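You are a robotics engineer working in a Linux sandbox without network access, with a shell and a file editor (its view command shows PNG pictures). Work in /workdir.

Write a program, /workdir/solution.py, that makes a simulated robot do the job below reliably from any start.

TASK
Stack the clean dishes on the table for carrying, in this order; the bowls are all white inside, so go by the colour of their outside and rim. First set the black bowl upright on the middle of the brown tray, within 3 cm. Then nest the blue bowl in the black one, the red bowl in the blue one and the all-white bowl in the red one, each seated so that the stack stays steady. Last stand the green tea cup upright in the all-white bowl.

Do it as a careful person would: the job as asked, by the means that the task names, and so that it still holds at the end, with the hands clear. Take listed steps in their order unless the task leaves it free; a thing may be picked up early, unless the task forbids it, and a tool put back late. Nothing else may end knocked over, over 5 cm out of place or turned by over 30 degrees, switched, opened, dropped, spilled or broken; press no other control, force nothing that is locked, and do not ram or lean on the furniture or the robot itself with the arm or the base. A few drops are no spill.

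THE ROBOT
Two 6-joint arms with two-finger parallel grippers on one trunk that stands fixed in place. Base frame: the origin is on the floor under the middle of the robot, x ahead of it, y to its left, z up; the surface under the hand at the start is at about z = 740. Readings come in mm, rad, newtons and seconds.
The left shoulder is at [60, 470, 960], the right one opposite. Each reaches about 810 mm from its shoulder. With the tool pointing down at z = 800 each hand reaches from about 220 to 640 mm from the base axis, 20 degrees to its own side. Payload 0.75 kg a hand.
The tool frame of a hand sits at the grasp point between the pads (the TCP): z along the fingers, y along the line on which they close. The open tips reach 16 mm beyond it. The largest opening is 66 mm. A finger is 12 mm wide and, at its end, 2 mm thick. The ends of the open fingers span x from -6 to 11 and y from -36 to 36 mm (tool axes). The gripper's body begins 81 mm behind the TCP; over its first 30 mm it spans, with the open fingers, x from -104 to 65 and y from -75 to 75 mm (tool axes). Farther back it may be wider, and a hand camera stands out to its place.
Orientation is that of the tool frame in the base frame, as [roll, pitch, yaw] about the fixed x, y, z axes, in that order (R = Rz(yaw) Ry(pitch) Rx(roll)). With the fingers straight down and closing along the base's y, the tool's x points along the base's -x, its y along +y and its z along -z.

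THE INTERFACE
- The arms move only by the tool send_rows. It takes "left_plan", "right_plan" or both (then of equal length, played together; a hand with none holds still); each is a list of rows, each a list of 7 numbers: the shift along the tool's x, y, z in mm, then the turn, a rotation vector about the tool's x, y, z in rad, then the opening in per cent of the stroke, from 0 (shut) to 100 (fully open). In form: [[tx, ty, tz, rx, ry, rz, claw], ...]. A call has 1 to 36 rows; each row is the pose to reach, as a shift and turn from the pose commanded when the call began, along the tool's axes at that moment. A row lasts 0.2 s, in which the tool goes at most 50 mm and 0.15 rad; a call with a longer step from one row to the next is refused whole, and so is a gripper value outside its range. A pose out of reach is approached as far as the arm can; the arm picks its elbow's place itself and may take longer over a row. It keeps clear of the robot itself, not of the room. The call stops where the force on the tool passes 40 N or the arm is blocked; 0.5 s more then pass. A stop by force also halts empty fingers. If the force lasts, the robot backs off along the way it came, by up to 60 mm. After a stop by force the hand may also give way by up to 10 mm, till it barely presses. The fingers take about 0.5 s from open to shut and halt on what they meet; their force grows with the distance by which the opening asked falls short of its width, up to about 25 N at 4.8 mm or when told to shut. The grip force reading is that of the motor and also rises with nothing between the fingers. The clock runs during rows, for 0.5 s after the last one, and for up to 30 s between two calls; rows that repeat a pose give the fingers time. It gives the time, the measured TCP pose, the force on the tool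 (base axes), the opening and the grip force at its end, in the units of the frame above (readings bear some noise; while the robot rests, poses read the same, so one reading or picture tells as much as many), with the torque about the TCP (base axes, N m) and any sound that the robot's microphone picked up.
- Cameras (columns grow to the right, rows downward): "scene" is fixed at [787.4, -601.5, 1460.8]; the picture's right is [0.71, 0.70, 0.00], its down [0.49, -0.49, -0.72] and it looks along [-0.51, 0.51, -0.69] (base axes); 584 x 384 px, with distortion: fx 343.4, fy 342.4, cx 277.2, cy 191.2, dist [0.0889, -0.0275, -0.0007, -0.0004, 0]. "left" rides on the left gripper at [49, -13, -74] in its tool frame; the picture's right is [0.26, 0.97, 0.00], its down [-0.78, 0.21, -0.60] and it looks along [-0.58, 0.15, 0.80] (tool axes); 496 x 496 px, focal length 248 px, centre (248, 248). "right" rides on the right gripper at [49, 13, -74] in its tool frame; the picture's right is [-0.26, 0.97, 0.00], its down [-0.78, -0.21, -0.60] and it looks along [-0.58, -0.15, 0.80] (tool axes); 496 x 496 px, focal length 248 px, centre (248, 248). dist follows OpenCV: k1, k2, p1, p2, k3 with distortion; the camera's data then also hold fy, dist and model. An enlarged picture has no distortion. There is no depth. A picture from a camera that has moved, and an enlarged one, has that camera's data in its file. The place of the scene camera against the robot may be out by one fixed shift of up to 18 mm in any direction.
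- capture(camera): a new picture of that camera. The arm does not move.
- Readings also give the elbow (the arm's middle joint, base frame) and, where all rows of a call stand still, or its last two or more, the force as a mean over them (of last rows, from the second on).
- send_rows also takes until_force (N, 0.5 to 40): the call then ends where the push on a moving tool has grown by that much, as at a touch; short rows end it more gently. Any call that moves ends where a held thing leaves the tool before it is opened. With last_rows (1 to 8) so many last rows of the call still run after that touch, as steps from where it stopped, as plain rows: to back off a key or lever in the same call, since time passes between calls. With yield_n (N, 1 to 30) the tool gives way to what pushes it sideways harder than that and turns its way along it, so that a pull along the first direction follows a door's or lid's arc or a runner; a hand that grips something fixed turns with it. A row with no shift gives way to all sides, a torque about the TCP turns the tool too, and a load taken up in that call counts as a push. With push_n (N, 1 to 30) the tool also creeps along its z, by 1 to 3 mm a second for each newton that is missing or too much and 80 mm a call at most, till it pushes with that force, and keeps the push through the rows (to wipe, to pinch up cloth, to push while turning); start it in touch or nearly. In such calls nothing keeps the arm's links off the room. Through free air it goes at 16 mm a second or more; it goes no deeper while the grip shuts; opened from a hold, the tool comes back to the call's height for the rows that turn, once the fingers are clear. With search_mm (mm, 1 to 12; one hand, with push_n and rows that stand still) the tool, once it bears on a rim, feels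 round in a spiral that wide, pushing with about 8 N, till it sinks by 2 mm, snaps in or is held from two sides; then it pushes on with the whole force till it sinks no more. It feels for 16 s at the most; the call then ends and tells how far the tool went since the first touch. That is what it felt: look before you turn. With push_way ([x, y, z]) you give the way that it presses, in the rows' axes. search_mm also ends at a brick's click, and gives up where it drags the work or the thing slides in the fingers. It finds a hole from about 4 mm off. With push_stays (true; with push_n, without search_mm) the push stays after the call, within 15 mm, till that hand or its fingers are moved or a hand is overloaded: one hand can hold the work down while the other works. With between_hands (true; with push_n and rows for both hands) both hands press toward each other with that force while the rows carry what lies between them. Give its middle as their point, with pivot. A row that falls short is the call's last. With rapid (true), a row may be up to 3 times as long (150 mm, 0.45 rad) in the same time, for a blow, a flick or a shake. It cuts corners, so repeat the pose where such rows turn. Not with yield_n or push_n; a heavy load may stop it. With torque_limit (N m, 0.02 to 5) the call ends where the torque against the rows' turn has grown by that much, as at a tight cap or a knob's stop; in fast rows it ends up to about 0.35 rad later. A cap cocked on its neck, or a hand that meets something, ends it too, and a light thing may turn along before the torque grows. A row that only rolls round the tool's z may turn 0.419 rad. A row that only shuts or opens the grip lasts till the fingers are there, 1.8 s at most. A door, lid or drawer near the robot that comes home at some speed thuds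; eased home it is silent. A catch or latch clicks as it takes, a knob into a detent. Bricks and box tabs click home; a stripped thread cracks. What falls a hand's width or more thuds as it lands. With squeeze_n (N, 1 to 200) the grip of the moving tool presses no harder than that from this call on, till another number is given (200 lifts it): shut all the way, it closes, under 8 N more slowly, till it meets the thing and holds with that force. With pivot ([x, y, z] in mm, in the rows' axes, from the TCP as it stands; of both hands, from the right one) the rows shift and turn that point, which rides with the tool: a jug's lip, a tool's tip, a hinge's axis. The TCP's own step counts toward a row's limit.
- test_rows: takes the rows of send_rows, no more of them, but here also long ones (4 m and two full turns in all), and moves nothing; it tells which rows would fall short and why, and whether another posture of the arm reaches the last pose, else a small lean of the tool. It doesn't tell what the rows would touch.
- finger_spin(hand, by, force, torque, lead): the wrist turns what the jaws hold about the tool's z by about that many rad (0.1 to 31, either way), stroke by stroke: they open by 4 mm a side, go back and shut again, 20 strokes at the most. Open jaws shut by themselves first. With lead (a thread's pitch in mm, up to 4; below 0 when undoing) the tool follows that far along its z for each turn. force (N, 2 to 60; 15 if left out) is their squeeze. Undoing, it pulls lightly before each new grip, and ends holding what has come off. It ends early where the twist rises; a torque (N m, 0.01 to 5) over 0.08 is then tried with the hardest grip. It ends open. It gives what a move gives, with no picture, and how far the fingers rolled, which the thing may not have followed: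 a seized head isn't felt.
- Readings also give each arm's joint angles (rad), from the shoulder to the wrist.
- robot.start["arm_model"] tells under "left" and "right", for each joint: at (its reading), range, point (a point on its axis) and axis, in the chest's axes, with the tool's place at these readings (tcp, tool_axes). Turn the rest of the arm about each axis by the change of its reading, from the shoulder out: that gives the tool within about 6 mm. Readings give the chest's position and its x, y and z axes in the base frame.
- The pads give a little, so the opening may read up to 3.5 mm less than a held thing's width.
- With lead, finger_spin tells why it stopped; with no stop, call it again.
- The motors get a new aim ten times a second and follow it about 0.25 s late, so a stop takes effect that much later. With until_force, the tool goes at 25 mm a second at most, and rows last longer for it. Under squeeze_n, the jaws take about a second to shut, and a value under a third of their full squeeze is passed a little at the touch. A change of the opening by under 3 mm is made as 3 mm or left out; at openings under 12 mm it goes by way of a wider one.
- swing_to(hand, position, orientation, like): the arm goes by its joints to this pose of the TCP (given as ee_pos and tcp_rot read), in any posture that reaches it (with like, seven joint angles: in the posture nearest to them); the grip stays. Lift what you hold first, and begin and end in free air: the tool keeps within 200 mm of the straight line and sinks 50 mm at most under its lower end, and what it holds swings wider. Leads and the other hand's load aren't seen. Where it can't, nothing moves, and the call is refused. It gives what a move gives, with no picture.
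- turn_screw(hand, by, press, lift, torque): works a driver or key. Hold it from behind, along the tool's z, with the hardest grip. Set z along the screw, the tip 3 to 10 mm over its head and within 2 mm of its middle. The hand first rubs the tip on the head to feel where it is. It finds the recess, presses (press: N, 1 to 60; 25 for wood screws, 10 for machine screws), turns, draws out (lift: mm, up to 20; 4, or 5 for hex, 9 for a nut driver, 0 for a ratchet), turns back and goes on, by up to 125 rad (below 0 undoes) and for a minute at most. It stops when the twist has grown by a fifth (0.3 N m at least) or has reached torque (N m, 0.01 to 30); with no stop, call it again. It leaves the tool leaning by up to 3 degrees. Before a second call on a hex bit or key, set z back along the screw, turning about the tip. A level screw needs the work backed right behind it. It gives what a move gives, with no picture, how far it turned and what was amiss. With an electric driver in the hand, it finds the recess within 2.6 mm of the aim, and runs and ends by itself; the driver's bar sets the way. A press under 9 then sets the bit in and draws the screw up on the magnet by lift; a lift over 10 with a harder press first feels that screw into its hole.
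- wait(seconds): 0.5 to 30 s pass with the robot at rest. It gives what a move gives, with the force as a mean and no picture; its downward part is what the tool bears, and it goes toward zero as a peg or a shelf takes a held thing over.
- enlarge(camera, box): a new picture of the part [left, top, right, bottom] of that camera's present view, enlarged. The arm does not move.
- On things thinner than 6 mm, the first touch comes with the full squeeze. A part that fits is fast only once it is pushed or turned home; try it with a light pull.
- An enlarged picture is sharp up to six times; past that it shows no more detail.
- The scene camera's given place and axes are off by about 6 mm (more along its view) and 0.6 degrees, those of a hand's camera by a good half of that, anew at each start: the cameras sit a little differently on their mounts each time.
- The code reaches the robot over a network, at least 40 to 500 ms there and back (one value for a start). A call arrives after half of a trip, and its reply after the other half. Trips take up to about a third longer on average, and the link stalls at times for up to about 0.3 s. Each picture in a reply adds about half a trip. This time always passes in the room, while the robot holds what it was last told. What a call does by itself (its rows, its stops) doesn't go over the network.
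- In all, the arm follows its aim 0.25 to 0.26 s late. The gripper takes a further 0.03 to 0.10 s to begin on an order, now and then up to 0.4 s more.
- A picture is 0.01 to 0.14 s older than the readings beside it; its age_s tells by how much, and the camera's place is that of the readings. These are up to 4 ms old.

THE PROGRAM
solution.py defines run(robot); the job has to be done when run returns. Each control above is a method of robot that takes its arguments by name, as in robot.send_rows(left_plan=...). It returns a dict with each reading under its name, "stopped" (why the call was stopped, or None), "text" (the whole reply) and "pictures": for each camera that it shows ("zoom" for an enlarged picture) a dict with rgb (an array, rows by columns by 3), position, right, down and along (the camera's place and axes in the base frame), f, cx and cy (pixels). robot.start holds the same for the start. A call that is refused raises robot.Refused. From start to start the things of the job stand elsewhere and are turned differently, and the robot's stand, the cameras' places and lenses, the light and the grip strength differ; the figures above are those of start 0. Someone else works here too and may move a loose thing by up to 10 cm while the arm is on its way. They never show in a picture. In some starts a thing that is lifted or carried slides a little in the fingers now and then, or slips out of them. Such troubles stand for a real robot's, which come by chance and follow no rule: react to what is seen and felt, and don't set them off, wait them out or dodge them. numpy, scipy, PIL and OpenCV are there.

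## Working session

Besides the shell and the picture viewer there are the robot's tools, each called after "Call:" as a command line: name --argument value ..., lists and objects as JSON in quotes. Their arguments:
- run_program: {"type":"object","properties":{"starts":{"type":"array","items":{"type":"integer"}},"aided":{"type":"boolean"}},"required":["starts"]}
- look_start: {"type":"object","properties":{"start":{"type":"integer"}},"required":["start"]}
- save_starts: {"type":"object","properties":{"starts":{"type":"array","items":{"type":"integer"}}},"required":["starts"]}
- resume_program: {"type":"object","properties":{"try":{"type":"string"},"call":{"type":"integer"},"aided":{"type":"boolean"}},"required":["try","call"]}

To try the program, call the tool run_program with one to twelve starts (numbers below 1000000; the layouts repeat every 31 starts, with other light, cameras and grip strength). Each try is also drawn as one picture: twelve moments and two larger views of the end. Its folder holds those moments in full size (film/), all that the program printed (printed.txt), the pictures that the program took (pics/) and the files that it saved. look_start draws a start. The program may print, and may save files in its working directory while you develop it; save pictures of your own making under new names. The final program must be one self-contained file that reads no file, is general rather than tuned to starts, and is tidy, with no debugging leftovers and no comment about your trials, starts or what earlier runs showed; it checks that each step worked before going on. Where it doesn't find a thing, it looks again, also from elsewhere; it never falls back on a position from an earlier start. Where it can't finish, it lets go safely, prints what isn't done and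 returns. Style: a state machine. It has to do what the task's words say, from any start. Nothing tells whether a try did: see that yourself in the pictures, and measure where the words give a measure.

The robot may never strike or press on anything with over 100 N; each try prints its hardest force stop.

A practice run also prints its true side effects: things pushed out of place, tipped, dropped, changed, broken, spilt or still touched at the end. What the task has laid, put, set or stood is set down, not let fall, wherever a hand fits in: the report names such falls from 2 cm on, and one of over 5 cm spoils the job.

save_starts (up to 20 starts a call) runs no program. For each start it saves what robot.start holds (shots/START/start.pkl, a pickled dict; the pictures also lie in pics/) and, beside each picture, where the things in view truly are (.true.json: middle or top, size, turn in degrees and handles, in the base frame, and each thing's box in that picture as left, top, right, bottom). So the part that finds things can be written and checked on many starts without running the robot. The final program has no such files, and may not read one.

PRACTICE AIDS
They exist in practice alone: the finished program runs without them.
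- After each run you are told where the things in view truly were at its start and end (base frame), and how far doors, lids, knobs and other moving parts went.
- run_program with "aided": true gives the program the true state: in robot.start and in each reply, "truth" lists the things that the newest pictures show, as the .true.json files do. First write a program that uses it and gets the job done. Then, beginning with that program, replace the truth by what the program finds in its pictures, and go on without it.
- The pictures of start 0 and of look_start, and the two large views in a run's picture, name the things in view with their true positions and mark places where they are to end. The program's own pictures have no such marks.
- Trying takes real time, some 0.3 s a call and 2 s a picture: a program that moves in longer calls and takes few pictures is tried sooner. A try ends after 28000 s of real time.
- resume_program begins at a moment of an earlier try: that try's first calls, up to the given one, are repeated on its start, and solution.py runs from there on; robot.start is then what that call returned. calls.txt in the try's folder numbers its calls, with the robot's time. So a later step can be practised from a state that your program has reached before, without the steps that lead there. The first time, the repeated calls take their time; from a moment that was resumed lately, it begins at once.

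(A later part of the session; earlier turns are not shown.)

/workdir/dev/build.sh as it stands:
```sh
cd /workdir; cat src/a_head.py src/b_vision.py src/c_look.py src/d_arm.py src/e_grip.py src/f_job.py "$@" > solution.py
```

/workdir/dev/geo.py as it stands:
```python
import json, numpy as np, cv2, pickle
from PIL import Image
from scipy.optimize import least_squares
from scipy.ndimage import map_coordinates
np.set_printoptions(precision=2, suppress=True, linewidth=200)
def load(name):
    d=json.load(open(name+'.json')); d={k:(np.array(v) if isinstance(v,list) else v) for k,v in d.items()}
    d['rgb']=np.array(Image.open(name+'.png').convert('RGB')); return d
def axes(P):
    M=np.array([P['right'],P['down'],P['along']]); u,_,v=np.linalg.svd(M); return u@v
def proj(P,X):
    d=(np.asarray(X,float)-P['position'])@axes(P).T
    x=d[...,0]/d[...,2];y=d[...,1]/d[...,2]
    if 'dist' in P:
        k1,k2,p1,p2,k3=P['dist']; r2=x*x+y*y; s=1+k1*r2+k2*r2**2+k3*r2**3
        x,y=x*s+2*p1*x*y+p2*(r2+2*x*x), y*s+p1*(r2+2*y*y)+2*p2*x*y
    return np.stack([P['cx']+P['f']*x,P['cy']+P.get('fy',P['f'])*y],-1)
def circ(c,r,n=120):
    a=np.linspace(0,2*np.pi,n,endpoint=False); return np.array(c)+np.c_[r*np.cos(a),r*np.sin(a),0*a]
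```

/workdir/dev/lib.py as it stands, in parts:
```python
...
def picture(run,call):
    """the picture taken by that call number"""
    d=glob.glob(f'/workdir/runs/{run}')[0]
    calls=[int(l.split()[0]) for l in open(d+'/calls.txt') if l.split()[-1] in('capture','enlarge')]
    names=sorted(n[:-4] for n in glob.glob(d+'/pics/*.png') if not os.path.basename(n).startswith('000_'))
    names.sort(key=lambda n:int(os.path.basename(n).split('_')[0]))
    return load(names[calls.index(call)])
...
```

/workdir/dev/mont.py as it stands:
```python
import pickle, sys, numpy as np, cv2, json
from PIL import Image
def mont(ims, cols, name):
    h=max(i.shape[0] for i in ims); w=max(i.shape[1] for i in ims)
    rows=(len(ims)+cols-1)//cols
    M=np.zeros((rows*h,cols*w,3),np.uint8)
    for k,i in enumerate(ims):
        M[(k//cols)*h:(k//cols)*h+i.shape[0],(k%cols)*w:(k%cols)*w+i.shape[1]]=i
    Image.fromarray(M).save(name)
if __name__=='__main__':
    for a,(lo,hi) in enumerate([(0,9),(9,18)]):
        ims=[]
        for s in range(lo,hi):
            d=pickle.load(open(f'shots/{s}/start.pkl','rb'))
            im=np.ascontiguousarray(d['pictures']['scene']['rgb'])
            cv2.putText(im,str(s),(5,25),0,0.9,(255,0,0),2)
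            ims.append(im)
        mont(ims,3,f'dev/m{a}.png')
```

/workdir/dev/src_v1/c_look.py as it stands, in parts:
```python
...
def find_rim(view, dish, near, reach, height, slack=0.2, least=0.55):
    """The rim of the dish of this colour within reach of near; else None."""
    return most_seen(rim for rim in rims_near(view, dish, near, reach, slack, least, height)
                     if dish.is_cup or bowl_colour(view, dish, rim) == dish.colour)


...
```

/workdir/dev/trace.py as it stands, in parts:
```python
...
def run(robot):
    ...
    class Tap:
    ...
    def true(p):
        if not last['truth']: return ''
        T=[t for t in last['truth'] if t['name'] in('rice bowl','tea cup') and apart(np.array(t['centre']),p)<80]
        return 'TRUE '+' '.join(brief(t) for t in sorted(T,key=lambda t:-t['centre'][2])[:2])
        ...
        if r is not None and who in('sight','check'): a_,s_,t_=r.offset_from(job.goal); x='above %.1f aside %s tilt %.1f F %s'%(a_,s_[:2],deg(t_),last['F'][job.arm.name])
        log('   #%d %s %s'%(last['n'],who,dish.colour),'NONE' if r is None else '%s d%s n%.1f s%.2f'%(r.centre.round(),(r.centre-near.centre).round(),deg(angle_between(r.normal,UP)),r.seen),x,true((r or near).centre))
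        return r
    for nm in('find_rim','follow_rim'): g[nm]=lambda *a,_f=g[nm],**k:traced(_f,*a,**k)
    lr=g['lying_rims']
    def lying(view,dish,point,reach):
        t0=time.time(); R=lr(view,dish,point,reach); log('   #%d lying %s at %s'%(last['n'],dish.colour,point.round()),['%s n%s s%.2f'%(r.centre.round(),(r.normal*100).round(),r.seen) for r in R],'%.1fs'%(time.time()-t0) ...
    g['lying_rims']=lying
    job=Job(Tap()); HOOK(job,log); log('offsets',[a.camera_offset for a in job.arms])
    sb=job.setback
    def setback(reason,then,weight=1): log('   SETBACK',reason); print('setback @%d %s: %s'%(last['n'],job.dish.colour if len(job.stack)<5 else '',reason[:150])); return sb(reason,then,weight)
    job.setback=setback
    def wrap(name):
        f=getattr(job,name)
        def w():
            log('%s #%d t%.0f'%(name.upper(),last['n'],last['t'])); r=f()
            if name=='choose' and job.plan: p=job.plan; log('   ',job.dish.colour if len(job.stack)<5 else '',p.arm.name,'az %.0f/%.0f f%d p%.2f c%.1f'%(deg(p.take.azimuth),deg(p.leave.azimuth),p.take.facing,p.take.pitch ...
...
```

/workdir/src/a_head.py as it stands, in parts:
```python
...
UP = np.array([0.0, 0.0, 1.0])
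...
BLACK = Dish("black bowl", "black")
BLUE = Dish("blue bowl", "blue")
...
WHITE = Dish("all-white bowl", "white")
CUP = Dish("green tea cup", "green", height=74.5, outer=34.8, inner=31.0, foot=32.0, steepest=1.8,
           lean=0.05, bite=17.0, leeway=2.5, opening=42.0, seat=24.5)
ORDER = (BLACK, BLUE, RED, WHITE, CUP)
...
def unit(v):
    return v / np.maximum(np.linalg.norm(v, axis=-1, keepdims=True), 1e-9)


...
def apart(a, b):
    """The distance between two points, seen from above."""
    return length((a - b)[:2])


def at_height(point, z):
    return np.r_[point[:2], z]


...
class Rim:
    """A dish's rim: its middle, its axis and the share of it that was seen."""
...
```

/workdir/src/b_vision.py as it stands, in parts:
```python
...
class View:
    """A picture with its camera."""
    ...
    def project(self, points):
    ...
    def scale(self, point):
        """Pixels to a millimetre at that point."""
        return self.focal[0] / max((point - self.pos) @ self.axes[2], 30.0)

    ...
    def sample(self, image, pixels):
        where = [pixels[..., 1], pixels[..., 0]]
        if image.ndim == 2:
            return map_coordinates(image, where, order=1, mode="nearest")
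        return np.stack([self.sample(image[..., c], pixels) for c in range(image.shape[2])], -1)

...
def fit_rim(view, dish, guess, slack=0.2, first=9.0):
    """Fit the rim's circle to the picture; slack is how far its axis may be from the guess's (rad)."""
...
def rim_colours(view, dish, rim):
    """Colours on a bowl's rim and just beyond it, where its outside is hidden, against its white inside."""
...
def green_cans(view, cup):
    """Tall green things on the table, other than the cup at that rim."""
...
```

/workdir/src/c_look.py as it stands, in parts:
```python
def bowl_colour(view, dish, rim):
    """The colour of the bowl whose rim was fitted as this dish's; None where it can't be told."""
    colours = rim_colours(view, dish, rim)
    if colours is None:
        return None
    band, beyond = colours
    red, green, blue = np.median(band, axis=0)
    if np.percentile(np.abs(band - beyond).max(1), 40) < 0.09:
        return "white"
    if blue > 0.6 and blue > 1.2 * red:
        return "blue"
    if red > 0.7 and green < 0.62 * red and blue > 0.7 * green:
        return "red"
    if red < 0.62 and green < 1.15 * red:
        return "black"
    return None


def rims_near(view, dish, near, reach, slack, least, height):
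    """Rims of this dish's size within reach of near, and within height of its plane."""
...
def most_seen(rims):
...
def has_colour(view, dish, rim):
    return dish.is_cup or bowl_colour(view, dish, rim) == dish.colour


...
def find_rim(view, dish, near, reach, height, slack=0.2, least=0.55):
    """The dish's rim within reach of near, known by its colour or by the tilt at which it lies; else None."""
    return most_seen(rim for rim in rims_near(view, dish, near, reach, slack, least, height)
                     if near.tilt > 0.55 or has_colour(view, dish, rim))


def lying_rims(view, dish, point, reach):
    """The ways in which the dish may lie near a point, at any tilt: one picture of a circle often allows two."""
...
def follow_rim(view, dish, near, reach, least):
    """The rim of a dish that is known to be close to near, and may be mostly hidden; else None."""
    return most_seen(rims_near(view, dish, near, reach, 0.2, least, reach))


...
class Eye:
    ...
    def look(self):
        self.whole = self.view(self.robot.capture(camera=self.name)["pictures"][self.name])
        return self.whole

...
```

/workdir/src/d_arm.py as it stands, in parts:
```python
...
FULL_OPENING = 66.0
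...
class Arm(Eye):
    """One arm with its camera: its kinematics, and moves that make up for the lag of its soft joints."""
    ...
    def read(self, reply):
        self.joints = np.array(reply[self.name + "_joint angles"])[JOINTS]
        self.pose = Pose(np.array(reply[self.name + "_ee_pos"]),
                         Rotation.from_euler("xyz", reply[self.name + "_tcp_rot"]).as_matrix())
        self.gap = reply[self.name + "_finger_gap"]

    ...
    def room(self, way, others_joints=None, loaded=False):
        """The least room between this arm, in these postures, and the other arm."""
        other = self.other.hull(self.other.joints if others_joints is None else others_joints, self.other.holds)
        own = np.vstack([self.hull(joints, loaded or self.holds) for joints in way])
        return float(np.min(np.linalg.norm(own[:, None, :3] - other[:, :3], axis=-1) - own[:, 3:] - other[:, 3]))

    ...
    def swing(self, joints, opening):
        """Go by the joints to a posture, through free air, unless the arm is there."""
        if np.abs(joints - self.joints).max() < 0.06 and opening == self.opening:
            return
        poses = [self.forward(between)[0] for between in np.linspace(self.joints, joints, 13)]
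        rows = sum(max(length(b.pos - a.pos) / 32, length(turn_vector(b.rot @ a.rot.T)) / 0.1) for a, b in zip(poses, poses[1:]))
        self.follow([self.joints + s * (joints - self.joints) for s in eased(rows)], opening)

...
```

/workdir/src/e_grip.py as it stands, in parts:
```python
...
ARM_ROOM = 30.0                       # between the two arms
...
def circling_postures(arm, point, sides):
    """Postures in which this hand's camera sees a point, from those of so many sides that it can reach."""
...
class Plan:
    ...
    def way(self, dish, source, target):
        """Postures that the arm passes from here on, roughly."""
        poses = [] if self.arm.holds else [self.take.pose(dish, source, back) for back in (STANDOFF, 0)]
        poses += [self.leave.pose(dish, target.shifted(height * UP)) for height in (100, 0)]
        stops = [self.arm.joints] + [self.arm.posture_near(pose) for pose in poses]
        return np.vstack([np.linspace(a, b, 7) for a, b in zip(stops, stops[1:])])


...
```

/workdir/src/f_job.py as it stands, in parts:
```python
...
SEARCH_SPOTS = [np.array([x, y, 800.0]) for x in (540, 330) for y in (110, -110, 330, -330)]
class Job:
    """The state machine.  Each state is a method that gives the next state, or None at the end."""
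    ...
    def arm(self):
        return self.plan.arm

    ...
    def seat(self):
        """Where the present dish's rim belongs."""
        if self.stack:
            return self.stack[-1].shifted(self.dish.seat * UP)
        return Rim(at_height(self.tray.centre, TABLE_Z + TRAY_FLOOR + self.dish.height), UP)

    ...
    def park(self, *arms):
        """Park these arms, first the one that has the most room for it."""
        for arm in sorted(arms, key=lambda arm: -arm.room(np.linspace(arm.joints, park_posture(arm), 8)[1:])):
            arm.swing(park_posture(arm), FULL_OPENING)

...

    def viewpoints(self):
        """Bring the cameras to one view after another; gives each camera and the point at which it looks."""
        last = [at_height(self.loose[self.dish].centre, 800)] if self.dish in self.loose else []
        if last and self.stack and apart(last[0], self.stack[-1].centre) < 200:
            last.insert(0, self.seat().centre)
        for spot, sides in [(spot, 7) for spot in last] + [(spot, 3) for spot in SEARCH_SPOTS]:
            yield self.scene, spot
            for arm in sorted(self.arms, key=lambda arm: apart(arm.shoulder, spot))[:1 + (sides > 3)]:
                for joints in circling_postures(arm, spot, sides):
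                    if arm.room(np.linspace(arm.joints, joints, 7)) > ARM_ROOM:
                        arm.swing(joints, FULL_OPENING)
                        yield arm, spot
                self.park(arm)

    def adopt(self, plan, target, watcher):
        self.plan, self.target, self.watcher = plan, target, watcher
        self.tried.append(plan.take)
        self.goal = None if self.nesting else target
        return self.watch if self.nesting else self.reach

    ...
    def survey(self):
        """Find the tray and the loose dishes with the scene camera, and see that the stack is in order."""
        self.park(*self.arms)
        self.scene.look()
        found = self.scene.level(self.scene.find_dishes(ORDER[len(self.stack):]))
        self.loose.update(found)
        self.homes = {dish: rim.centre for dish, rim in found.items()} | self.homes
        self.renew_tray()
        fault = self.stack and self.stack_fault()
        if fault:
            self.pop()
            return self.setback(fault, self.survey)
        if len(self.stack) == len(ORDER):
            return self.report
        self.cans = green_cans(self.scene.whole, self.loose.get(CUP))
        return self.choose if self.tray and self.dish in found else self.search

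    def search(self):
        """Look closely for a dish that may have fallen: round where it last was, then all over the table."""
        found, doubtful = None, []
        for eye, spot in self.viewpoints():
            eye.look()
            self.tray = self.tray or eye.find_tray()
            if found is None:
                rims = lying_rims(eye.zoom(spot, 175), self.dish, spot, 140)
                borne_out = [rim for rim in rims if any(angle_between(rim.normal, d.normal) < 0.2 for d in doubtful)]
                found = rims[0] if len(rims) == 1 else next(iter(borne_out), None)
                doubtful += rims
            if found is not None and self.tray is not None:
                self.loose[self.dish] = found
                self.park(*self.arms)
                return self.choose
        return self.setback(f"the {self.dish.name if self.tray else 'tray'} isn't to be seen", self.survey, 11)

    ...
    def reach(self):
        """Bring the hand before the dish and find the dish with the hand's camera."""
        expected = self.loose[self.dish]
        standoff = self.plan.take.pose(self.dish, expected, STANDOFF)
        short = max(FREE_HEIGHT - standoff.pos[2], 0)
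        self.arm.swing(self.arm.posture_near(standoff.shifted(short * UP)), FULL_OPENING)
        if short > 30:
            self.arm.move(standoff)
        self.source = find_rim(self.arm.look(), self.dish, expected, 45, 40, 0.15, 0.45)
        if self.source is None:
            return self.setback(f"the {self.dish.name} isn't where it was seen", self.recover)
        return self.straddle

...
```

Call:
run_program --starts '[35,72,74,39]' --aided true

```text
start 35: the program ran to its end; ended at 424 s after 246 calls; force stops 0; side effects: none; picture: runs/018_start35/film.png
truly, at the start (base frame, mm): rice bowl middle [315.0, 346.0, 771.0], turned -174.0 degrees; guest room tray middle [325.0, 47.0, 750.0], turned -93.0 degrees; rice bowl middle [310.0, -235.0, 771.0], turned -79.0 degrees; rice bowl middle [614.0, 279.0, 771.0], turned 131.0 degrees; rice bowl middle [492.0, -206.0, 771.0], turned -20.0 degrees; tea cup middle [576.0, 104.0, 778.0], turned -89.0 degrees
truly, at the end (base frame, mm): rice bowl middle [327.0, 42.0, 775.0], turned 70.0 degrees; guest room tray middle [325.0, 47.0, 750.0], turned -93.0 degrees; rice bowl middle [327.0, 42.0, 796.0], turned -125.0 degrees; rice bowl middle [327.0, 41.0, 817.0], turned 102.0 degrees; rice bowl middle [327.0, 41.0, 839.0], turned 47.0 degrees; tea cup middle [326.0, 40.0, 857.0], turned 97.0 degrees
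setback @183 green: a move was stopped (practice mishap)
setback @198 green: no hand can carry the green tea cup
Done: the four bowls are nested on the tray and the cup stands in the top one.

start 72: the program ran to its end; ended at 400 s after 256 calls; force stops 0; side effects: cup green tipped; cup green was dropped, not set down; tea cup was let fall 8 cm into its place; picture: runs/018_start72/film.png
truly, at the start (base frame, mm): rice bowl middle [298.0, 211.0, 771.0], turned -91.0 degrees; guest room tray middle [380.0, -72.0, 750.0], turned -2.0 degrees; rice bowl middle [399.0, -323.0, 771.0], turned -168.0 degrees; rice bowl middle [550.0, 196.0, 771.0], turned 132.0 degrees; rice bowl middle [627.0, -250.0, 771.0], turned 179.0 degrees; tea cup middle [628.0, -84.0, 778.0], turned 178.0 degrees
truly, at the end (base frame, mm): rice bowl middle [389.0, -76.0, 775.0], turned 169.0 degrees; guest room tray middle [379.0, -72.0, 750.0], turned -2.0 degrees; rice bowl middle [389.0, -76.0, 788.0], turned -83.0 degrees; rice bowl middle [390.0, -76.0, 807.0], turned 104.0 degrees; rice bowl middle [391.0, -76.0, 827.0], turned -157.0 degrees; tea cup middle [625.0, -27.0, 771.0], turned 119.0 degrees
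setback @191 green: a move was stopped (stopped in row 13 (right hand): the held thing left the tool; the commanded pose is now the measured one)
setback @233 green: no hand can carry the green tea cup
setback @245 green: no hand can carry the green tea cup
setback @256 green: no hand can carry the green tea cup
Not done, as no hand can carry the green tea cup: green tea cup not stacked.

start 74: the program ran to its end; ended at 547 s after 318 calls; force stops 0; side effects: none; picture: runs/018_start74/film.png
truly, at the start (base frame, mm): rice bowl middle [300.0, 219.0, 771.0], turned 77.0 degrees; guest room tray middle [314.0, -38.0, 750.0], turned -82.0 degrees; rice bowl middle [313.0, -323.0, 771.0], turned 26.0 degrees; rice bowl middle [541.0, 119.0, 771.0], turned -172.0 degrees; rice bowl middle [571.0, -281.0, 771.0], turned 90.0 degrees; tea cup middle [590.0, -154.0, 778.0], turned 71.0 degrees; desk bell middle [726.0, -310.0, 771.0], turned -90.0 degrees; drink can middle [720.0, 150.0, 801.0], turned -60.0 degrees
truly, at the end (base frame, mm): rice bowl middle [313.0, -42.0, 775.0], turned 113.0 degrees; guest room tray middle [314.0, -38.0, 750.0], turned -82.0 degrees; rice bowl middle [313.0, -42.0, 788.0], turned 149.0 degrees; rice bowl middle [313.0, -42.0, 807.0], turned 177.0 degrees; rice bowl middle [313.0, -42.0, 826.0], turned -176.0 degrees; tea cup middle [313.0, -43.0, 844.0], turned 109.0 degrees
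setback @142 red: the fingers don't get round the red bowl's rim
setback @263 green: a move was stopped (practice mishap)
Done: the four bowls are nested on the tray and the cup stands in the top one.

start 39: the program ran to its end; ended at 393 s after 236 calls; force stops 0; side effects: none; picture: runs/018_start39/film.png
truly, at the start (base frame, mm): rice bowl middle [303.0, 398.0, 771.0], turned -83.0 degrees; guest room tray middle [359.0, 174.0, 750.0], turned 9.0 degrees; rice bowl middle [329.0, -124.0, 771.0], turned -2.0 degrees; rice bowl middle [533.0, 402.0, 771.0], turned -166.0 degrees; rice bowl middle [597.0, -151.0, 771.0], turned 80.0 degrees; tea cup middle [677.0, 191.0, 778.0], turned 126.0 degrees; drink can middle [670.0, 350.0, 801.0], turned -60.0 degrees
truly, at the end (base frame, mm): rice bowl middle [360.0, 172.0, 775.0], turned -151.0 degrees; guest room tray middle [359.0, 174.0, 750.0], turned 8.0 degrees; rice bowl middle [361.0, 172.0, 796.0], turned 15.0 degrees; rice bowl middle [361.0, 172.0, 809.0], turned 87.0 degrees; rice bowl middle [360.0, 172.0, 828.0], turned 166.0 degrees; tea cup middle [359.0, 171.0, 846.0], turned 16.0 degrees
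setback @14 black: the fingers don't get round the black bowl's rim
setback @70 blue: the blue bowl isn't where it was seen
Done: the four bowls are nested on the tray and the cup stands in the top one.
```

```bash
cd /workdir; awk '/green (left|right) az/{f=1} f' runs/018_start72/trace.txt | grep -v "find_dishes\|stack_fault" | cut -c1-210 | head -48; echo; awk '/MISHAP/{f=1} f' runs/018_start35/trace.txt | grep -v "find_dishes\|stack_fault" | cut -c1-210 | head -32
```

```text
    green right az -207/-132 f1 p0.50 c3.8 tray [404.4 -72.5 760. ] cans [] shift [ 0.   0.  -5.9]
WATCH #177 t224
   #180 find_stack white [382. -69. 849.] d[ 1. -1. -1.] n1.8 s0.92  TRUE [391 -76 827]t3y-157 [390 -76 807]t0y104
REACH #180 t230
   #183 reach green [626. -84. 800.] d[-23.   3. -13.] n9.7 s0.92  TRUE [628 -84 778]t0y178
STRADDLE #183 t240
   #185 straddle green [624. -71. 810.] d[-2. 13. 10.] n7.2 s0.84 togo [13.7 -5.  24.9] TRUE [628 -84 778]t0y178
   #187 straddle green [623. -69. 811.] d[-1.  2.  1.] n7.5 s0.77 togo [ 0.9 -1.3 -0.6] TRUE [628 -84 778]t0y178
PINCH #187 t245
   F [-0.7 -2.2  3.8] gap 6.8 z 803.8
LIFT #188 t247
   #190 feel_dish green [618. -75. 811.] d[-2. -4. -0.] n7.1 s0.67 gap 6.8 bite 15.0 [ 3.9 31.1  0.3] [ 26.1   2.3 -51. ] TRUE [622 -88 778]t2y173
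CARRY #190 t249
   no mishap possible
   !! stopped 191 stopped in row 13 (right hand): the held thing left the tool; the commanded pose is now the measured one | 
   SETBACK a move was stopped (stopped in row 13 (right hand): the held thing left the tool; the commanded pose is now the measured one)
RECOVER #191 t253
SURVEY #193 t257
SEARCH #203 t268
   #205 lying green at [407. -82. 881.] [] 1.9s TRUE [391 -76 827]t3y-157 [390 -76 807]t0y104
   #208 lying green at [407. -82. 881.] [] 1.9s TRUE [391 -76 827]t3y-157 [390 -76 807]t0y104
   #211 lying green at [407. -82. 881.] [] 3.7s TRUE [391 -76 827]t3y-157 [390 -76 807]t0y104
   #214 lying green at [407. -82. 881.] [] 4.4s TRUE [391 -76 827]t3y-157 [390 -76 807]t0y104
   #217 lying green at [407. -82. 881.] [] 1.9s TRUE [391 -76 827]t3y-157 [390 -76 807]t0y104
   #220 lying green at [407. -82. 881.] [] 2.6s TRUE [391 -76 827]t3y-157 [390 -76 807]t0y104
   #224 lying green at [407. -82. 881.] [] 1.9s TRUE [391 -76 827]t3y-157 [390 -76 807]t0y104
   #227 lying green at [407. -82. 881.] [] 2.3s TRUE [391 -76 827]t3y-157 [390 -76 807]t0y104
   #230 lying green at [407. -82. 881.] [] 4.4s TRUE [391 -76 827]t3y-157 [390 -76 807]t0y104
   #233 lying green at [545. -70. 800.] ['[681. -17. 770.] n[94. 34.  4.] s0.97'] 2.8s TRUE [625 -27 771]t87y119
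CHOOSE #233 t340
   SETBACK no hand can carry the green tea cup
    green right az -207/-132 f1 p0.50 c3.8 tray [404.4 -72.5 760. ] cans [array([648., -16., 862.])] shift [ 0.   0.  -5.9]
SURVEY #233 t340
SEARCH #243 t340
   #245 lying green at [681. -17. 800.] ['[681. -18. 769.] n[94. 34.  4.] s0.99'] 1.7s TRUE [625 -27 771]t87y119
CHOOSE #245 t340
   SETBACK no hand can carry the green tea cup
    green right az -207/-132 f1 p0.50 c3.8 tray [404.4 -72.5 760. ] cans [] shift [ 0.   0.  -5.9]
SURVEY #245 t340
SEARCH #254 t340
   #256 lying green at [681. -18. 800.] ['[681. -18. 769.] n[94. 34.  4.] s0.99'] 1.3s TRUE [625 -27 771]t87y119
CHOOSE #256 t340
   SETBACK no hand can carry the green tea cup
    green right az -207/-132 f1 p0.50 c3.8 tray [404.4 -72.5 760. ] cans [] shift [ 0.   0.  -5.9]
LAY_ASIDE #256 t340
FINISH #256 t340
REPORT #256 t340
END ['bowl[389 -76 775]t0y169', 'tray[379 -72 750]t0y-2', 'bowl[389 -76 788]t0y-83', 'bowl[390 -76 807]t0y104', 'bowl[391 -76 827]t3y-157', ' cup[625 -27 771]t87y119']

   MISHAP side [0.3 0.8 0.4]
   SETBACK a move was stopped (practice mishap)
RECOVER #183 t302
SURVEY #185 t307
SEARCH #196 t316
   #198 lying green at [567. 127. 800.] ['[553. 138. 757.] n[33. 95.  2.] s0.97'] 0.8s TRUE [553  92 771]t87y-28
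CHOOSE #198 t316
   SETBACK no hand can carry the green tea cup
    green left az 115/122 f1 p0.25 c1.2 tray [323.4  57.7 760. ] cans [array([560.,  72., 862.])] shift [ 0.   0.  -6.5]
SURVEY #198 t316
SEARCH #207 t316
   #209 lying green at [553. 138. 800.] ['[553. 138. 758.] n[33. 95.  2.] s0.99'] 0.3s TRUE [553  92 771]t87y-28
CHOOSE #209 t316
    green left az 296/123 f1 p-0.75 c8.4 tray [323.4  57.7 760. ] cans [] shift [ 0.   0.  -6.5]
WATCH #209 t316
   #212 find_stack white [321.  24. 853.] d[ 1.  1. -2.] n2.9 s0.93  TRUE [327  42 839]t1y47 [327  42 817]t0y102
REACH #212 t352
   #215 reach green [562. 124. 776.] d[  9. -15.  18.] n87.1 s1.00  TRUE [553  92 771]t87y-28
STRADDLE #215 t363
   #217 straddle green [564. 125. 775.] d[ 2.  1. -1.] n87.6 s0.69 togo [-2.2 -5.5 28.8] TRUE [553  92 771]t87y-28
   #219 straddle green [565. 125. 774.] d[ 1.  0. -1.] n87.8 s0.52 togo [-1.   0.8  0.6] TRUE [553  92 771]t87y-28
PINCH #219 t369
   F [-3.8  2.8  6. ] gap 6.1 z 798.4
LIFT #220 t372
   #222 feel_dish green [564. 122. 829.] d[ 0. -4.  0.] n86.6 s0.56 gap 5.9 bite 11.4 [ 1.2 31.   5.9] [-37.6   2.9 -43.1] TRUE [554  88 827]t86y-30
CARRY #222 t375
   #225 feel_dish green [317.  23. 978.] d[ 0. -0. -2.] n5.3 s0.58 gap 5.0 bite 10.3 [ 2.4 31.1  7.2] [-35.    3.8 -45.2] TRUE [314  18 940]t5y97 [327  42 839]t1y47
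AIM #225 t390
   #227 sight green [319.   8. 963.] d[ -3. -18.   4.] n9.3 s0.76 above 84.7 aside [ -6.6 -19.3] tilt 6.4 F [ 16.5 -14.8  -3.4] TRUE [314  18 940]t5y97 [327  42 839]t1y47
LOWER #227 t390
   #229 sight green [324.  26. 909.] d[ 1.  0. -0.] n2.5 s0.84 above 31.2 aside [1.3 0.4] tilt 0.6 F [ 14.1 -15.4  -2.1] TRUE [326  40 887]t1y97 [327  42 839]t1y47
   #231 sight green [321.  26. 887.] d[-0.  0. -0.] n3.0 s0.84 above 9.5 aside [-0.6  0.5] tilt 0.1 F [ 4.2 -3.6  4.1] TRUE [324  41 865]t0y97 [327  42 839]t1y47
```

```bash
cd /workdir; grep -B8 "SETBACK the fingers" runs/018_start74/trace.txt runs/018_start39/trace.txt -h | cut -c1-190; grep -B3 -A6 "SETBACK the blue" runs/018_start39/trace.txt | cut -c1-190;  awk '/MISHAP/{f=1} f' runs/018_start74/trace.txt | grep -v "find_dishes\|stack_fault" | cut -c1-210 | head -24; grep -A3 "mishap poss\|MISHAP" runs/018_start39/trace.txt | cut -c1-150
```

```text
CHOOSE #135 t243
    red left az 144/117 f1 p0.00 c0.0 tray [310.9 -26.  760. ] cans [array([712., 144., 862.])] shift [ 0.   0.  -6.8]
WATCH #135 t243
   #138 find_stack blue [317. -61. 802.] d[ 2.  4. -5.] n3.5 s0.89  TRUE [313 -42 788]t0y149 [313 -42 775]t0y113
REACH #138 t251
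   #140 reach red [538. 116. 800.] d[  0. -12.  -3.] n1.2 s0.92  TRUE [541 119 771]t0y-172
STRADDLE #140 t256
   #142 straddle red NONE  TRUE [521 183 771]t0y-172
   SETBACK the fingers don't get round the red bowl's rim
--
   #7 find_dishes red [529. 409. 801.] d[ -8.   7. -14.] n0.3 s0.97  TRUE [533 402 771]t0y-166
   #8 find_dishes green [672. 198. 817.] d[ -7.   3. -13.] n0.8 s0.90  TRUE [677 191 778]t0y126
CHOOSE #9 t9
    black left az 45/186 f1 p0.00 c1.1 tray [356.9 180.7 760. ] cans [array([664., 336., 862.])] shift [ 0.   0.  -1.4]
REACH #9 t9
   #12 reach black [297. 409. 797.] d[-4.  4. -3.] n2.5 s0.78  TRUE [303 398 771]t0y-83
STRADDLE #12 t25
   #14 straddle black NONE  TRUE [360 361 771]t0y-82
   SETBACK the fingers don't get round the black bowl's rim
WATCH #68 t95
REACH #68 t95
   #70 reach blue NONE  TRUE [ 329 -124  771]t0y-2
   SETBACK the blue bowl isn't where it was seen
RECOVER #70 t110
SURVEY #72 t116
   #76 find_dishes white [ 593. -144.  801.] d[ -7.  -5. -14.] n0.6 s0.75  TRUE [ 597 -151  771]t0y80
   #77 find_dishes blue [ 330. -115.  805.] d[ -8.  -3. -11.] n0.5 s0.88  TRUE [ 329 -124  771]t0y-2
   #78 find_dishes red [529. 409. 800.] d[-10.   7. -16.] n0.5 s0.97  TRUE [533 402 771]t0y-166
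   #79 find_dishes green [672. 198. 815.] d[ -9.   3. -14.] n0.8 s0.89  TRUE [677 191 778]t0y126
   MISHAP side [ 0.3 -0.9  0.4]
   SETBACK a move was stopped (practice mishap)
RECOVER #263 t459
SURVEY #265 t463
SEARCH #277 t472
   #279 lying green at [ 584. -172.  800.] ['[ 594. -177.  770.] n[ 17. -99.   1.] s0.69'] 1.1s TRUE [ 594 -153  771]t87y13
CHOOSE #279 t472
    green right az -181/-119 f-1 p0.50 c8.5 tray [310.9 -26.  760. ] cans [array([712., 144., 862.])] shift [ 0.   0.  -6.8]
WATCH #279 t472
   #282 find_stack white [307. -46. 857.] d[ 0. -1. -1.] n1.8 s0.93  TRUE [313 -42 826]t0y-175 [313 -42 807]t0y177
REACH #282 t484
   #285 reach green [ 580. -189.  753.] d[-14. -12. -17.] n84.4 s0.92  TRUE [ 594 -153  771]t87y13
STRADDLE #285 t493
   #287 straddle green [ 587. -185.  758.] d[7. 3. 5.] n83.8 s0.67 togo [-6.5 -7.7 27.4] TRUE [ 594 -153  771]t87y13
   #289 straddle green [ 589. -184.  760.] d[2. 1. 2.] n83.0 s0.66 togo [-2.2 -2.  -0.4] TRUE [ 594 -153  771]t87y13
PINCH #289 t499
   F [-20.3  -5.9   5.8] gap 5.4 z 774.2
LIFT #290 t501
   #292 feel_dish green [ 582. -184.  817.] d[-4.  0.  1.] n78.0 s0.46 gap 5.1 bite 15.7 [  4.7 -29.5   2. ] [ 21.   -5.4 -53.1] TRUE [ 585 -151  825]t83y18
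CARRY #292 t504
   #294 feel_dish green [302. -44. 969.] d[ 2.  1. -2.] n5.4 s0.64 gap 5.1 bite 13.8 [  4.7 -31.    4.1] [ 22.6  -5.2 -52.4] TRUE [292 -45 925]t2y109 [313 -42 826]t0y-175
AIM #294 t512
   #296 sight green [285. -47. 964.] d[-14.  -2.  -6.] n1.8 s0.84 above 82.7 aside [-18.8  -0.7] tilt 2.2 F [ 6.8 20.3  0.4] TRUE [292 -45 925]t2y109 [313 -42 826]t0y-175
LOWER #296 t512
   no mishap possible
   #209 feel_dish green [353. 185. 962.] d[-1. -2. -1.] n1.8 s0.58 gap 3.7 bite 14.7 [ 1.7 30.4  1.6] [-27.7   1.3 -50.1] TRUE [356 185 929]t1y16 [360
AIM #209 t348
STEP_ASIDE #209 t348
```

```bash
cd /workdir/dev; python3 - <<'E'
from lib import *
v=View(picture('018_start39',70))
for r in rims_near(v,BLUE,Rim(np.array([330.,-115,805]),UP),45,.15,.2,40):
    b,o=rim_colours(v,BLUE,r); print(r,bowl_colour(v,BLUE,r),np.median(b,0),np.percentile(np.abs(b-o).max(1),40))
ims=[np.ascontiguousarray(picture(*a)['rgb']) for a in (('018_start39',70),('018_start74',279),('018_start72',245),('018_start35',198))]
mont([cv2.resize(i,(400*i.shape[1]//i.shape[0],400)) for i in ims],2,'m.png')
E
grep -h -A3 '"tea cup"' ../shots/0/pics/000_scene.true.json | head; python3 -c "
import json;print([t for t in json.load(open('/workdir/shots/0/pics/000_scene.true.json'))['things'] if 'cup' in t['name']])"
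```

```text
Rim(centre=array([ 327.92, -120.71,  806.5 ]), normal=array([ 0.01, -0.01,  1.  ]), seen=0.7291666666666666) None [0.74 0.76 0.84] 0.117479146
Rim(centre=array([ 327.91, -120.7 ,  806.54]), normal=array([ 0.01, -0.01,  1.  ]), seen=0.7361111111111112) None [0.74 0.76 0.84] 0.11728585
{"time_s": 0.0, "things": [{"name": "rice bowl", "centre": [258.0, 183.0, 771.0], "size": [116.0, 110.0, 61.0], "yaw": -6.0, "tilt": 0, "foot_top_z": [740.0, 801.0], "box": [316, 128, 352, 156]}, {"name": "guest room tray", "centre": [336.0, -81.0, 750.0], "size": [300.0, 200.0, 20.0], "yaw": -87.0, "tilt": 0, "foot_top_z": [740.0, 760.0], "box": [236, 160, 354, 252]}, {"name": "rice bowl", "centre": [310.0, -345.0, 771.0], "size": [116.0, 110.0, 61.0], "yaw": 21.0, "tilt": 0, "foot_top_z": [740.0, 801.0], "box": [190, 219, 239, 261]}, {"name": "rice bowl", "centre": [443.0, 195.0, 771.0], "size": [116.0, 110.0, 61.0], "yaw": 141.0, "tilt": 0, "foot_top_z": [740.0, 801.0], "box": [366, 149, 406, 181]}, {"name": "rice bowl", "centre": [555.0, -348.0, 771.0], "size": [116.0, 110.0, 61.0], "yaw": -180.0, "tilt": 0, "foot_top_z": [740.0, 801.0], "box": [259, 280, 317, 337]}, {"name": "tea cup", "centre": [595.0, -159.0, 778.0], "size": [70.0, 67.0, 75.0], "yaw": -111.0, "tilt": 0, "foot_top_z": [740.0, 815.0], "box": [342, 244, 377, 285]}, {"name": "drink can", "centre": [670.0, 150.0, 801.0], "size": [66.0, 66.0, 122.0], "yaw": -60.0, "tilt": 0, "foot_top_z": [740.0, 862.0], "box": [435, 183, 477, 230]}]}
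[{'name': 'tea cup', 'centre': [595.0, -159.0, 778.0], 'size': [70.0, 67.0, 75.0], 'yaw': -111.0, 'tilt': 0, 'foot_top_z': [740.0, 815.0], 'box': [342, 244, 377, 285]}]
```

View /workdir/dev/m.png

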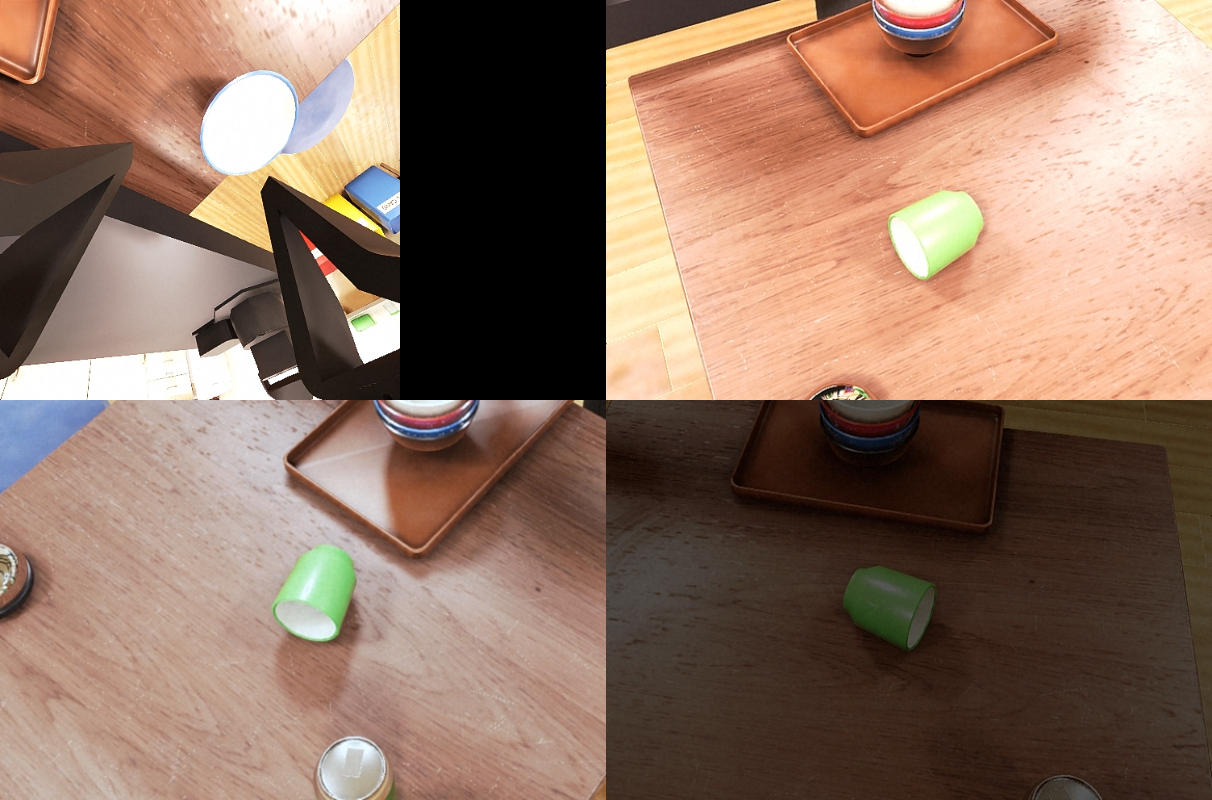

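```bash
cd /workdir/dev; cat > t27.py <<'E'
from lib import *
import re
S=[]
runs=[d.split('/')[-2] for d in sorted(glob.glob('/workdir/runs/*/trace.txt')) if d.split('/')[-2]>='013']
for run in runs[int(sys.argv[1])::2]:
    seen=set(); L=open(f'/workdir/runs/{run}/trace.txt').read().split('\n')
    if run=='018_start39': L.append('  #70 reach blue [328 -120 806] n0.0')
    for l in L:
        m=re.match(r'\s+#(\d+) (find_dishes|reach|watch|find_stack|check|stack_fault) (black|blue|red|white) \[([^\]]*)\].* n(\d+)\.',l)
        if not m or int(m[5])>12: continue
        key=(m[2],m[3],tuple((np.array(m[4].split(),float)/12).round()))
        if key in seen: continue
        seen.add(key)
        dish=[x for x in ORDER if x.colour==m[3]][0]; c=np.array(m[4].split(),float)
        v=View(picture(run,int(m[1])))
        r0=most_seen(rims_near(v,dish,Rim(c,UP),25,.2,.4,40))
        if r0 is None: continue
        for model in (BLACK,WHITE):
            r=fit_rim(v,model,Rim(v.pos+(r0.centre-v.pos)*model.edge/dish.edge,r0.normal),.2)
            if r is None or r.seen<.45: continue
            col=rim_colours(v,model,r)
            if col: S.append((run,int(m[1]),m[2],dish.colour,model.colour,v.scale(r.centre),*col))
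pickle.dump(S,open(f'cs{sys.argv[1]}.pkl','wb')); print(len(S))
E
(python3 t27.py 0 & python3 t27.py 1; wait); cat > t28.py <<'E'
from lib import *
S=pickle.load(open('cs0.pkl','rb'))+pickle.load(open('cs1.pkl','rb'))
for share in (1.0,.5,.3):
  print('share',share)
  for col in('black','blue','red','white'):
    F=[]
    for s in S:
        if s[3]!=col: continue
        b,o=s[6],s[7]; k=np.argsort(b.min(1))[:max(3,int(share*len(b)))]; r,g,bl=np.median(b[k],0)
        F.append([r,g/r,bl/r,bl/g,np.percentile(np.abs(b-o).max(1),40)])
    F=np.array(F); print(' ',col,len(F),*[f'{n} {np.percentile(F[:,i],[0,2,98,100])}' for i,n in enumerate(('R','G/R','B/R','B/G','diff'))])
E
python3 t28.py
```

```text
293
338
share 1.0
  black 154 R [0.26 0.28 0.59 0.62] G/R [0.71 0.72 0.91 0.93] B/R [0.52 0.56 0.86 0.9 ] B/G [0.72 0.76 0.98 1.  ] diff [0.12 0.14 0.44 0.51]
  blue 163 R [0.4  0.45 0.74 0.79] G/R [1.03 1.09 1.41 1.44] B/R [1.13 1.28 2.08 2.17] B/G [1.09 1.15 1.56 1.71] diff [0.12 0.26 0.71 0.72]
  red 160 R [0.83 0.87 0.99 1.  ] G/R [0.36 0.38 0.6  0.63] B/R [0.28 0.3  0.5  0.52] B/G [0.7  0.72 0.89 0.9 ] diff [0.15 0.16 0.62 0.71]
  white 154 R [0.07 0.16 0.86 0.95] G/R [0.5  0.52 0.9  0.94] B/R [0.28 0.37 0.89 0.94] B/G [0.56 0.63 0.99 1.01] diff [0.01 0.02 0.05 0.07]
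share 0.5
  black 154 R [0.18 0.22 0.49 0.55] G/R [0.62 0.68 0.9  0.91] B/R [0.44 0.51 0.85 0.87] B/G [0.66 0.74 0.96 0.99] diff [0.12 0.14 0.44 0.51]
  blue 163 R [0.33 0.36 0.67 0.76] G/R [0.96 1.14 1.43 1.44] B/R [0.79 1.34 2.16 2.31] B/G [0.83 1.17 1.61 1.63] diff [0.12 0.26 0.71 0.72]
  red 160 R [0.7  0.78 0.99 0.99] G/R [0.29 0.32 0.54 0.58] B/R [0.21 0.22 0.45 0.52] B/G [0.62 0.68 0.88 0.9 ] diff [0.15 0.16 0.62 0.71]
  white 154 R [0.04 0.14 0.85 0.87] G/R [0.37 0.44 0.81 0.82] B/R [0.22 0.24 0.72 0.8 ] B/G [0.53 0.57 0.97 0.98] diff [0.01 0.02 0.05 0.07]
share 0.3
  black 154 R [0.15 0.21 0.45 0.52] G/R [0.55 0.63 0.88 0.9 ] B/R [0.29 0.3  0.85 0.9 ] B/G [0.46 0.53 0.95 1.02] diff [0.12 0.14 0.44 0.51]
  blue 163 R [0.31 0.31 0.62 0.85] G/R [0.83 1.14 1.47 1.49] B/R [0.64 1.39 2.3  2.44] B/G [0.75 1.18 1.65 1.73] diff [0.12 0.26 0.71 0.72]
  red 160 R [0.58 0.73 0.99 0.99] G/R [0.28 0.28 0.52 0.57] B/R [0.18 0.19 0.42 0.48] B/G [0.62 0.64 0.9  0.91] diff [0.15 0.16 0.62 0.71]
  white 154 R [0.02 0.13 0.83 0.85] G/R [0.31 0.37 0.81 0.98] B/R [0.19 0.2  0.7  0.99] B/G [0.48 0.53 0.94 1.01] diff [0.01 0.02 0.05 0.07]
```

```bash
cd /workdir; python3 - <<'E'
p='src/c_look.py'; s=open(p).read()
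s=s.replace("""    if blue > 0.6 and blue > 1.2 * red:
        return "blue"
    if red > 0.7 and green < 0.62 * red and blue > 0.7 * green:
        return "red"
    if red < 0.62 and green < 1.15 * red:
        return "black"
""","""    if blue > 0.62 and blue > 1.08 * red:
        return "blue"
    if red > 0.72 and green < 0.68 * red and blue > 0.65 * green:
        return "red"
    if red < 0.68 and green < 1.15 * red:
        return "black"
""")
s=s.replace("""    \"\"\"The dish's rim within reach of near, known by its colour or by the tilt at which it lies; else None.\"\"\"
    return most_seen(rim for rim in rims_near(view, dish, near, reach, slack, least, height)
                     if near.tilt > 0.55 or has_colour(view, dish, rim))
""","""    \"\"\"The rim of the dish of this colour within reach of near; else None.\"\"\"
    rims = rims_near(view, dish, near, reach, slack, least, height)
    return most_seen(rim for rim in rims if has_colour(view, dish, rim))
""")
open(p,'w').write(s)
p='src/f_job.py'; s=open(p).read()
s=s.replace("self.source = find_rim(self.arm.look(), self.dish, expected, 45, 40, 0.15, 0.45)","self.source = follow_rim(self.arm.look(), self.dish, expected, 45, 0.45)")
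s=s.replace("""        self.cans = green_cans(self.scene.whole, self.loose.get(CUP))
""","""        if CUP in found or CUP not in self.loose:
            self.cans = green_cans(self.scene.whole, found.get(CUP))
""")
open(p,'w').write(s)
E
cd dev; python3 - <<'E'
from lib import *
import lib
S=pickle.load(open('cs0.pkl','rb'))+pickle.load(open('cs1.pkl','rb'))
for s in S:
    lib.rim_colours=lambda *a:(s[6],s[7])
    c=bowl_colour(None,None,None)
    if c!=s[3]: print(s[:6],c,np.median(s[6],0))
print(min(np.median(s[6],0)[2] for s in S if s[3]=='blue'),max(np.median(s[6],0)[2] for s in S if s[3]=='black'))
# cup profile from a lying cup
v=View(picture('018_start74',279)); r=lying_rims(v,CUP,np.array([584.,-172,800]),140)[0]; print(r)
side=unit(np.cross(r.normal,v.pos-r.centre))
for d in range(0,82,4):
    t=np.arange(-45,45.1,.5); g=v.sample(v.green,v.project(r.centre-d*r.normal+t[:,None]*side))>0
    print(d,(t[g].max()-t[g].min()) if g.any() else 0,end=' | ')
E
```

```text
0.8262023 0.4330702
Rim(centre=array([ 593.94, -176.82,  776.45]), normal=array([ 0.17, -0.99,  0.01]), seen=0.6944444444444444)
0 67.5 | 4 67.5 | 8 66.5 | 12 66.5 | 16 65.5 | 20 65.5 | 24 64.5 | 28 64.0 | 32 63.5 | 36 62.5 | 40 62.5 | 44 62.0 | 48 61.0 | 52 60.5 | 56 60.0 | 60 58.5 | 64 54.5 | 68 48.5 | 72 43.0 | 76 40.0 | 80 34.0 | 
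```

```bash
cd /workdir; python3 - <<'E'
p='src/f_job.py'; s=open(p).read()
old=s[s.index("    def viewpoints(self):"):s.index("    def adopt(")]
new='''    def viewpoints(self, doubtful):
        """Bring the cameras to one view after another; gives each camera and the point at which it looks.

        Once the caller has noted a doubtful sighting, the hands look at that.
        """
        likely = [at_height(self.loose[self.dish].centre, 800)] if self.dish in self.loose else []
        if likely and self.stack and apart(likely[0], self.stack[-1].centre) < 200:
            likely.insert(0, self.seat().centre)
        for spot in likely + SEARCH_SPOTS:
            if not doubtful:
                yield self.scene, spot
        likely = [rim.centre for rim in doubtful[:1]] or likely
        for spot, sides in [(spot, 7) for spot in likely] + [(spot, 3) for spot in SEARCH_SPOTS]:
            for arm in sorted(self.arms, key=lambda arm: apart(arm.shoulder, spot))[:1 + (sides > 3)]:
                for joints in circling_postures(arm, spot, sides):
                    if arm.room(np.linspace(arm.joints, joints, 7)) > ARM_ROOM:
                        arm.swing(joints, FULL_OPENING)
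                        yield arm, spot
                self.park(arm)

'''
s=s.replace(old,new).replace("for eye, spot in self.viewpoints():","for eye, spot in self.viewpoints(doubtful):")
open(p,'w').write(s)
p='src/a_head.py'; s=open(p).read()
s=s.replace("foot=32.0","foot=28.0")
open(p,'w').write(s)
p='dev/trace.py'; s=open(p).read()
s=s.replace("    job=Job(Tap());","""    LG=open('lags.txt','w'); fo=Arm.follow
    def follow(a,way,opening=None,free=True):
        b=a.joints.copy(); fo(a,way,opening,free)
        print(last['n'],a.mirror,int(free),int(a.holds),*np.round(np.r_[b,way[-1],a.joints,a.command,way[-1]-way[max(len(way)-5,0)]],4),file=LG,flush=True)
    Arm.follow=follow
    job=Job(Tap());""")
open(p,'w').write(s)
E
sh dev/build.sh dev/trace.py; python3 -c "import solution"
```

```text
(no output)
```

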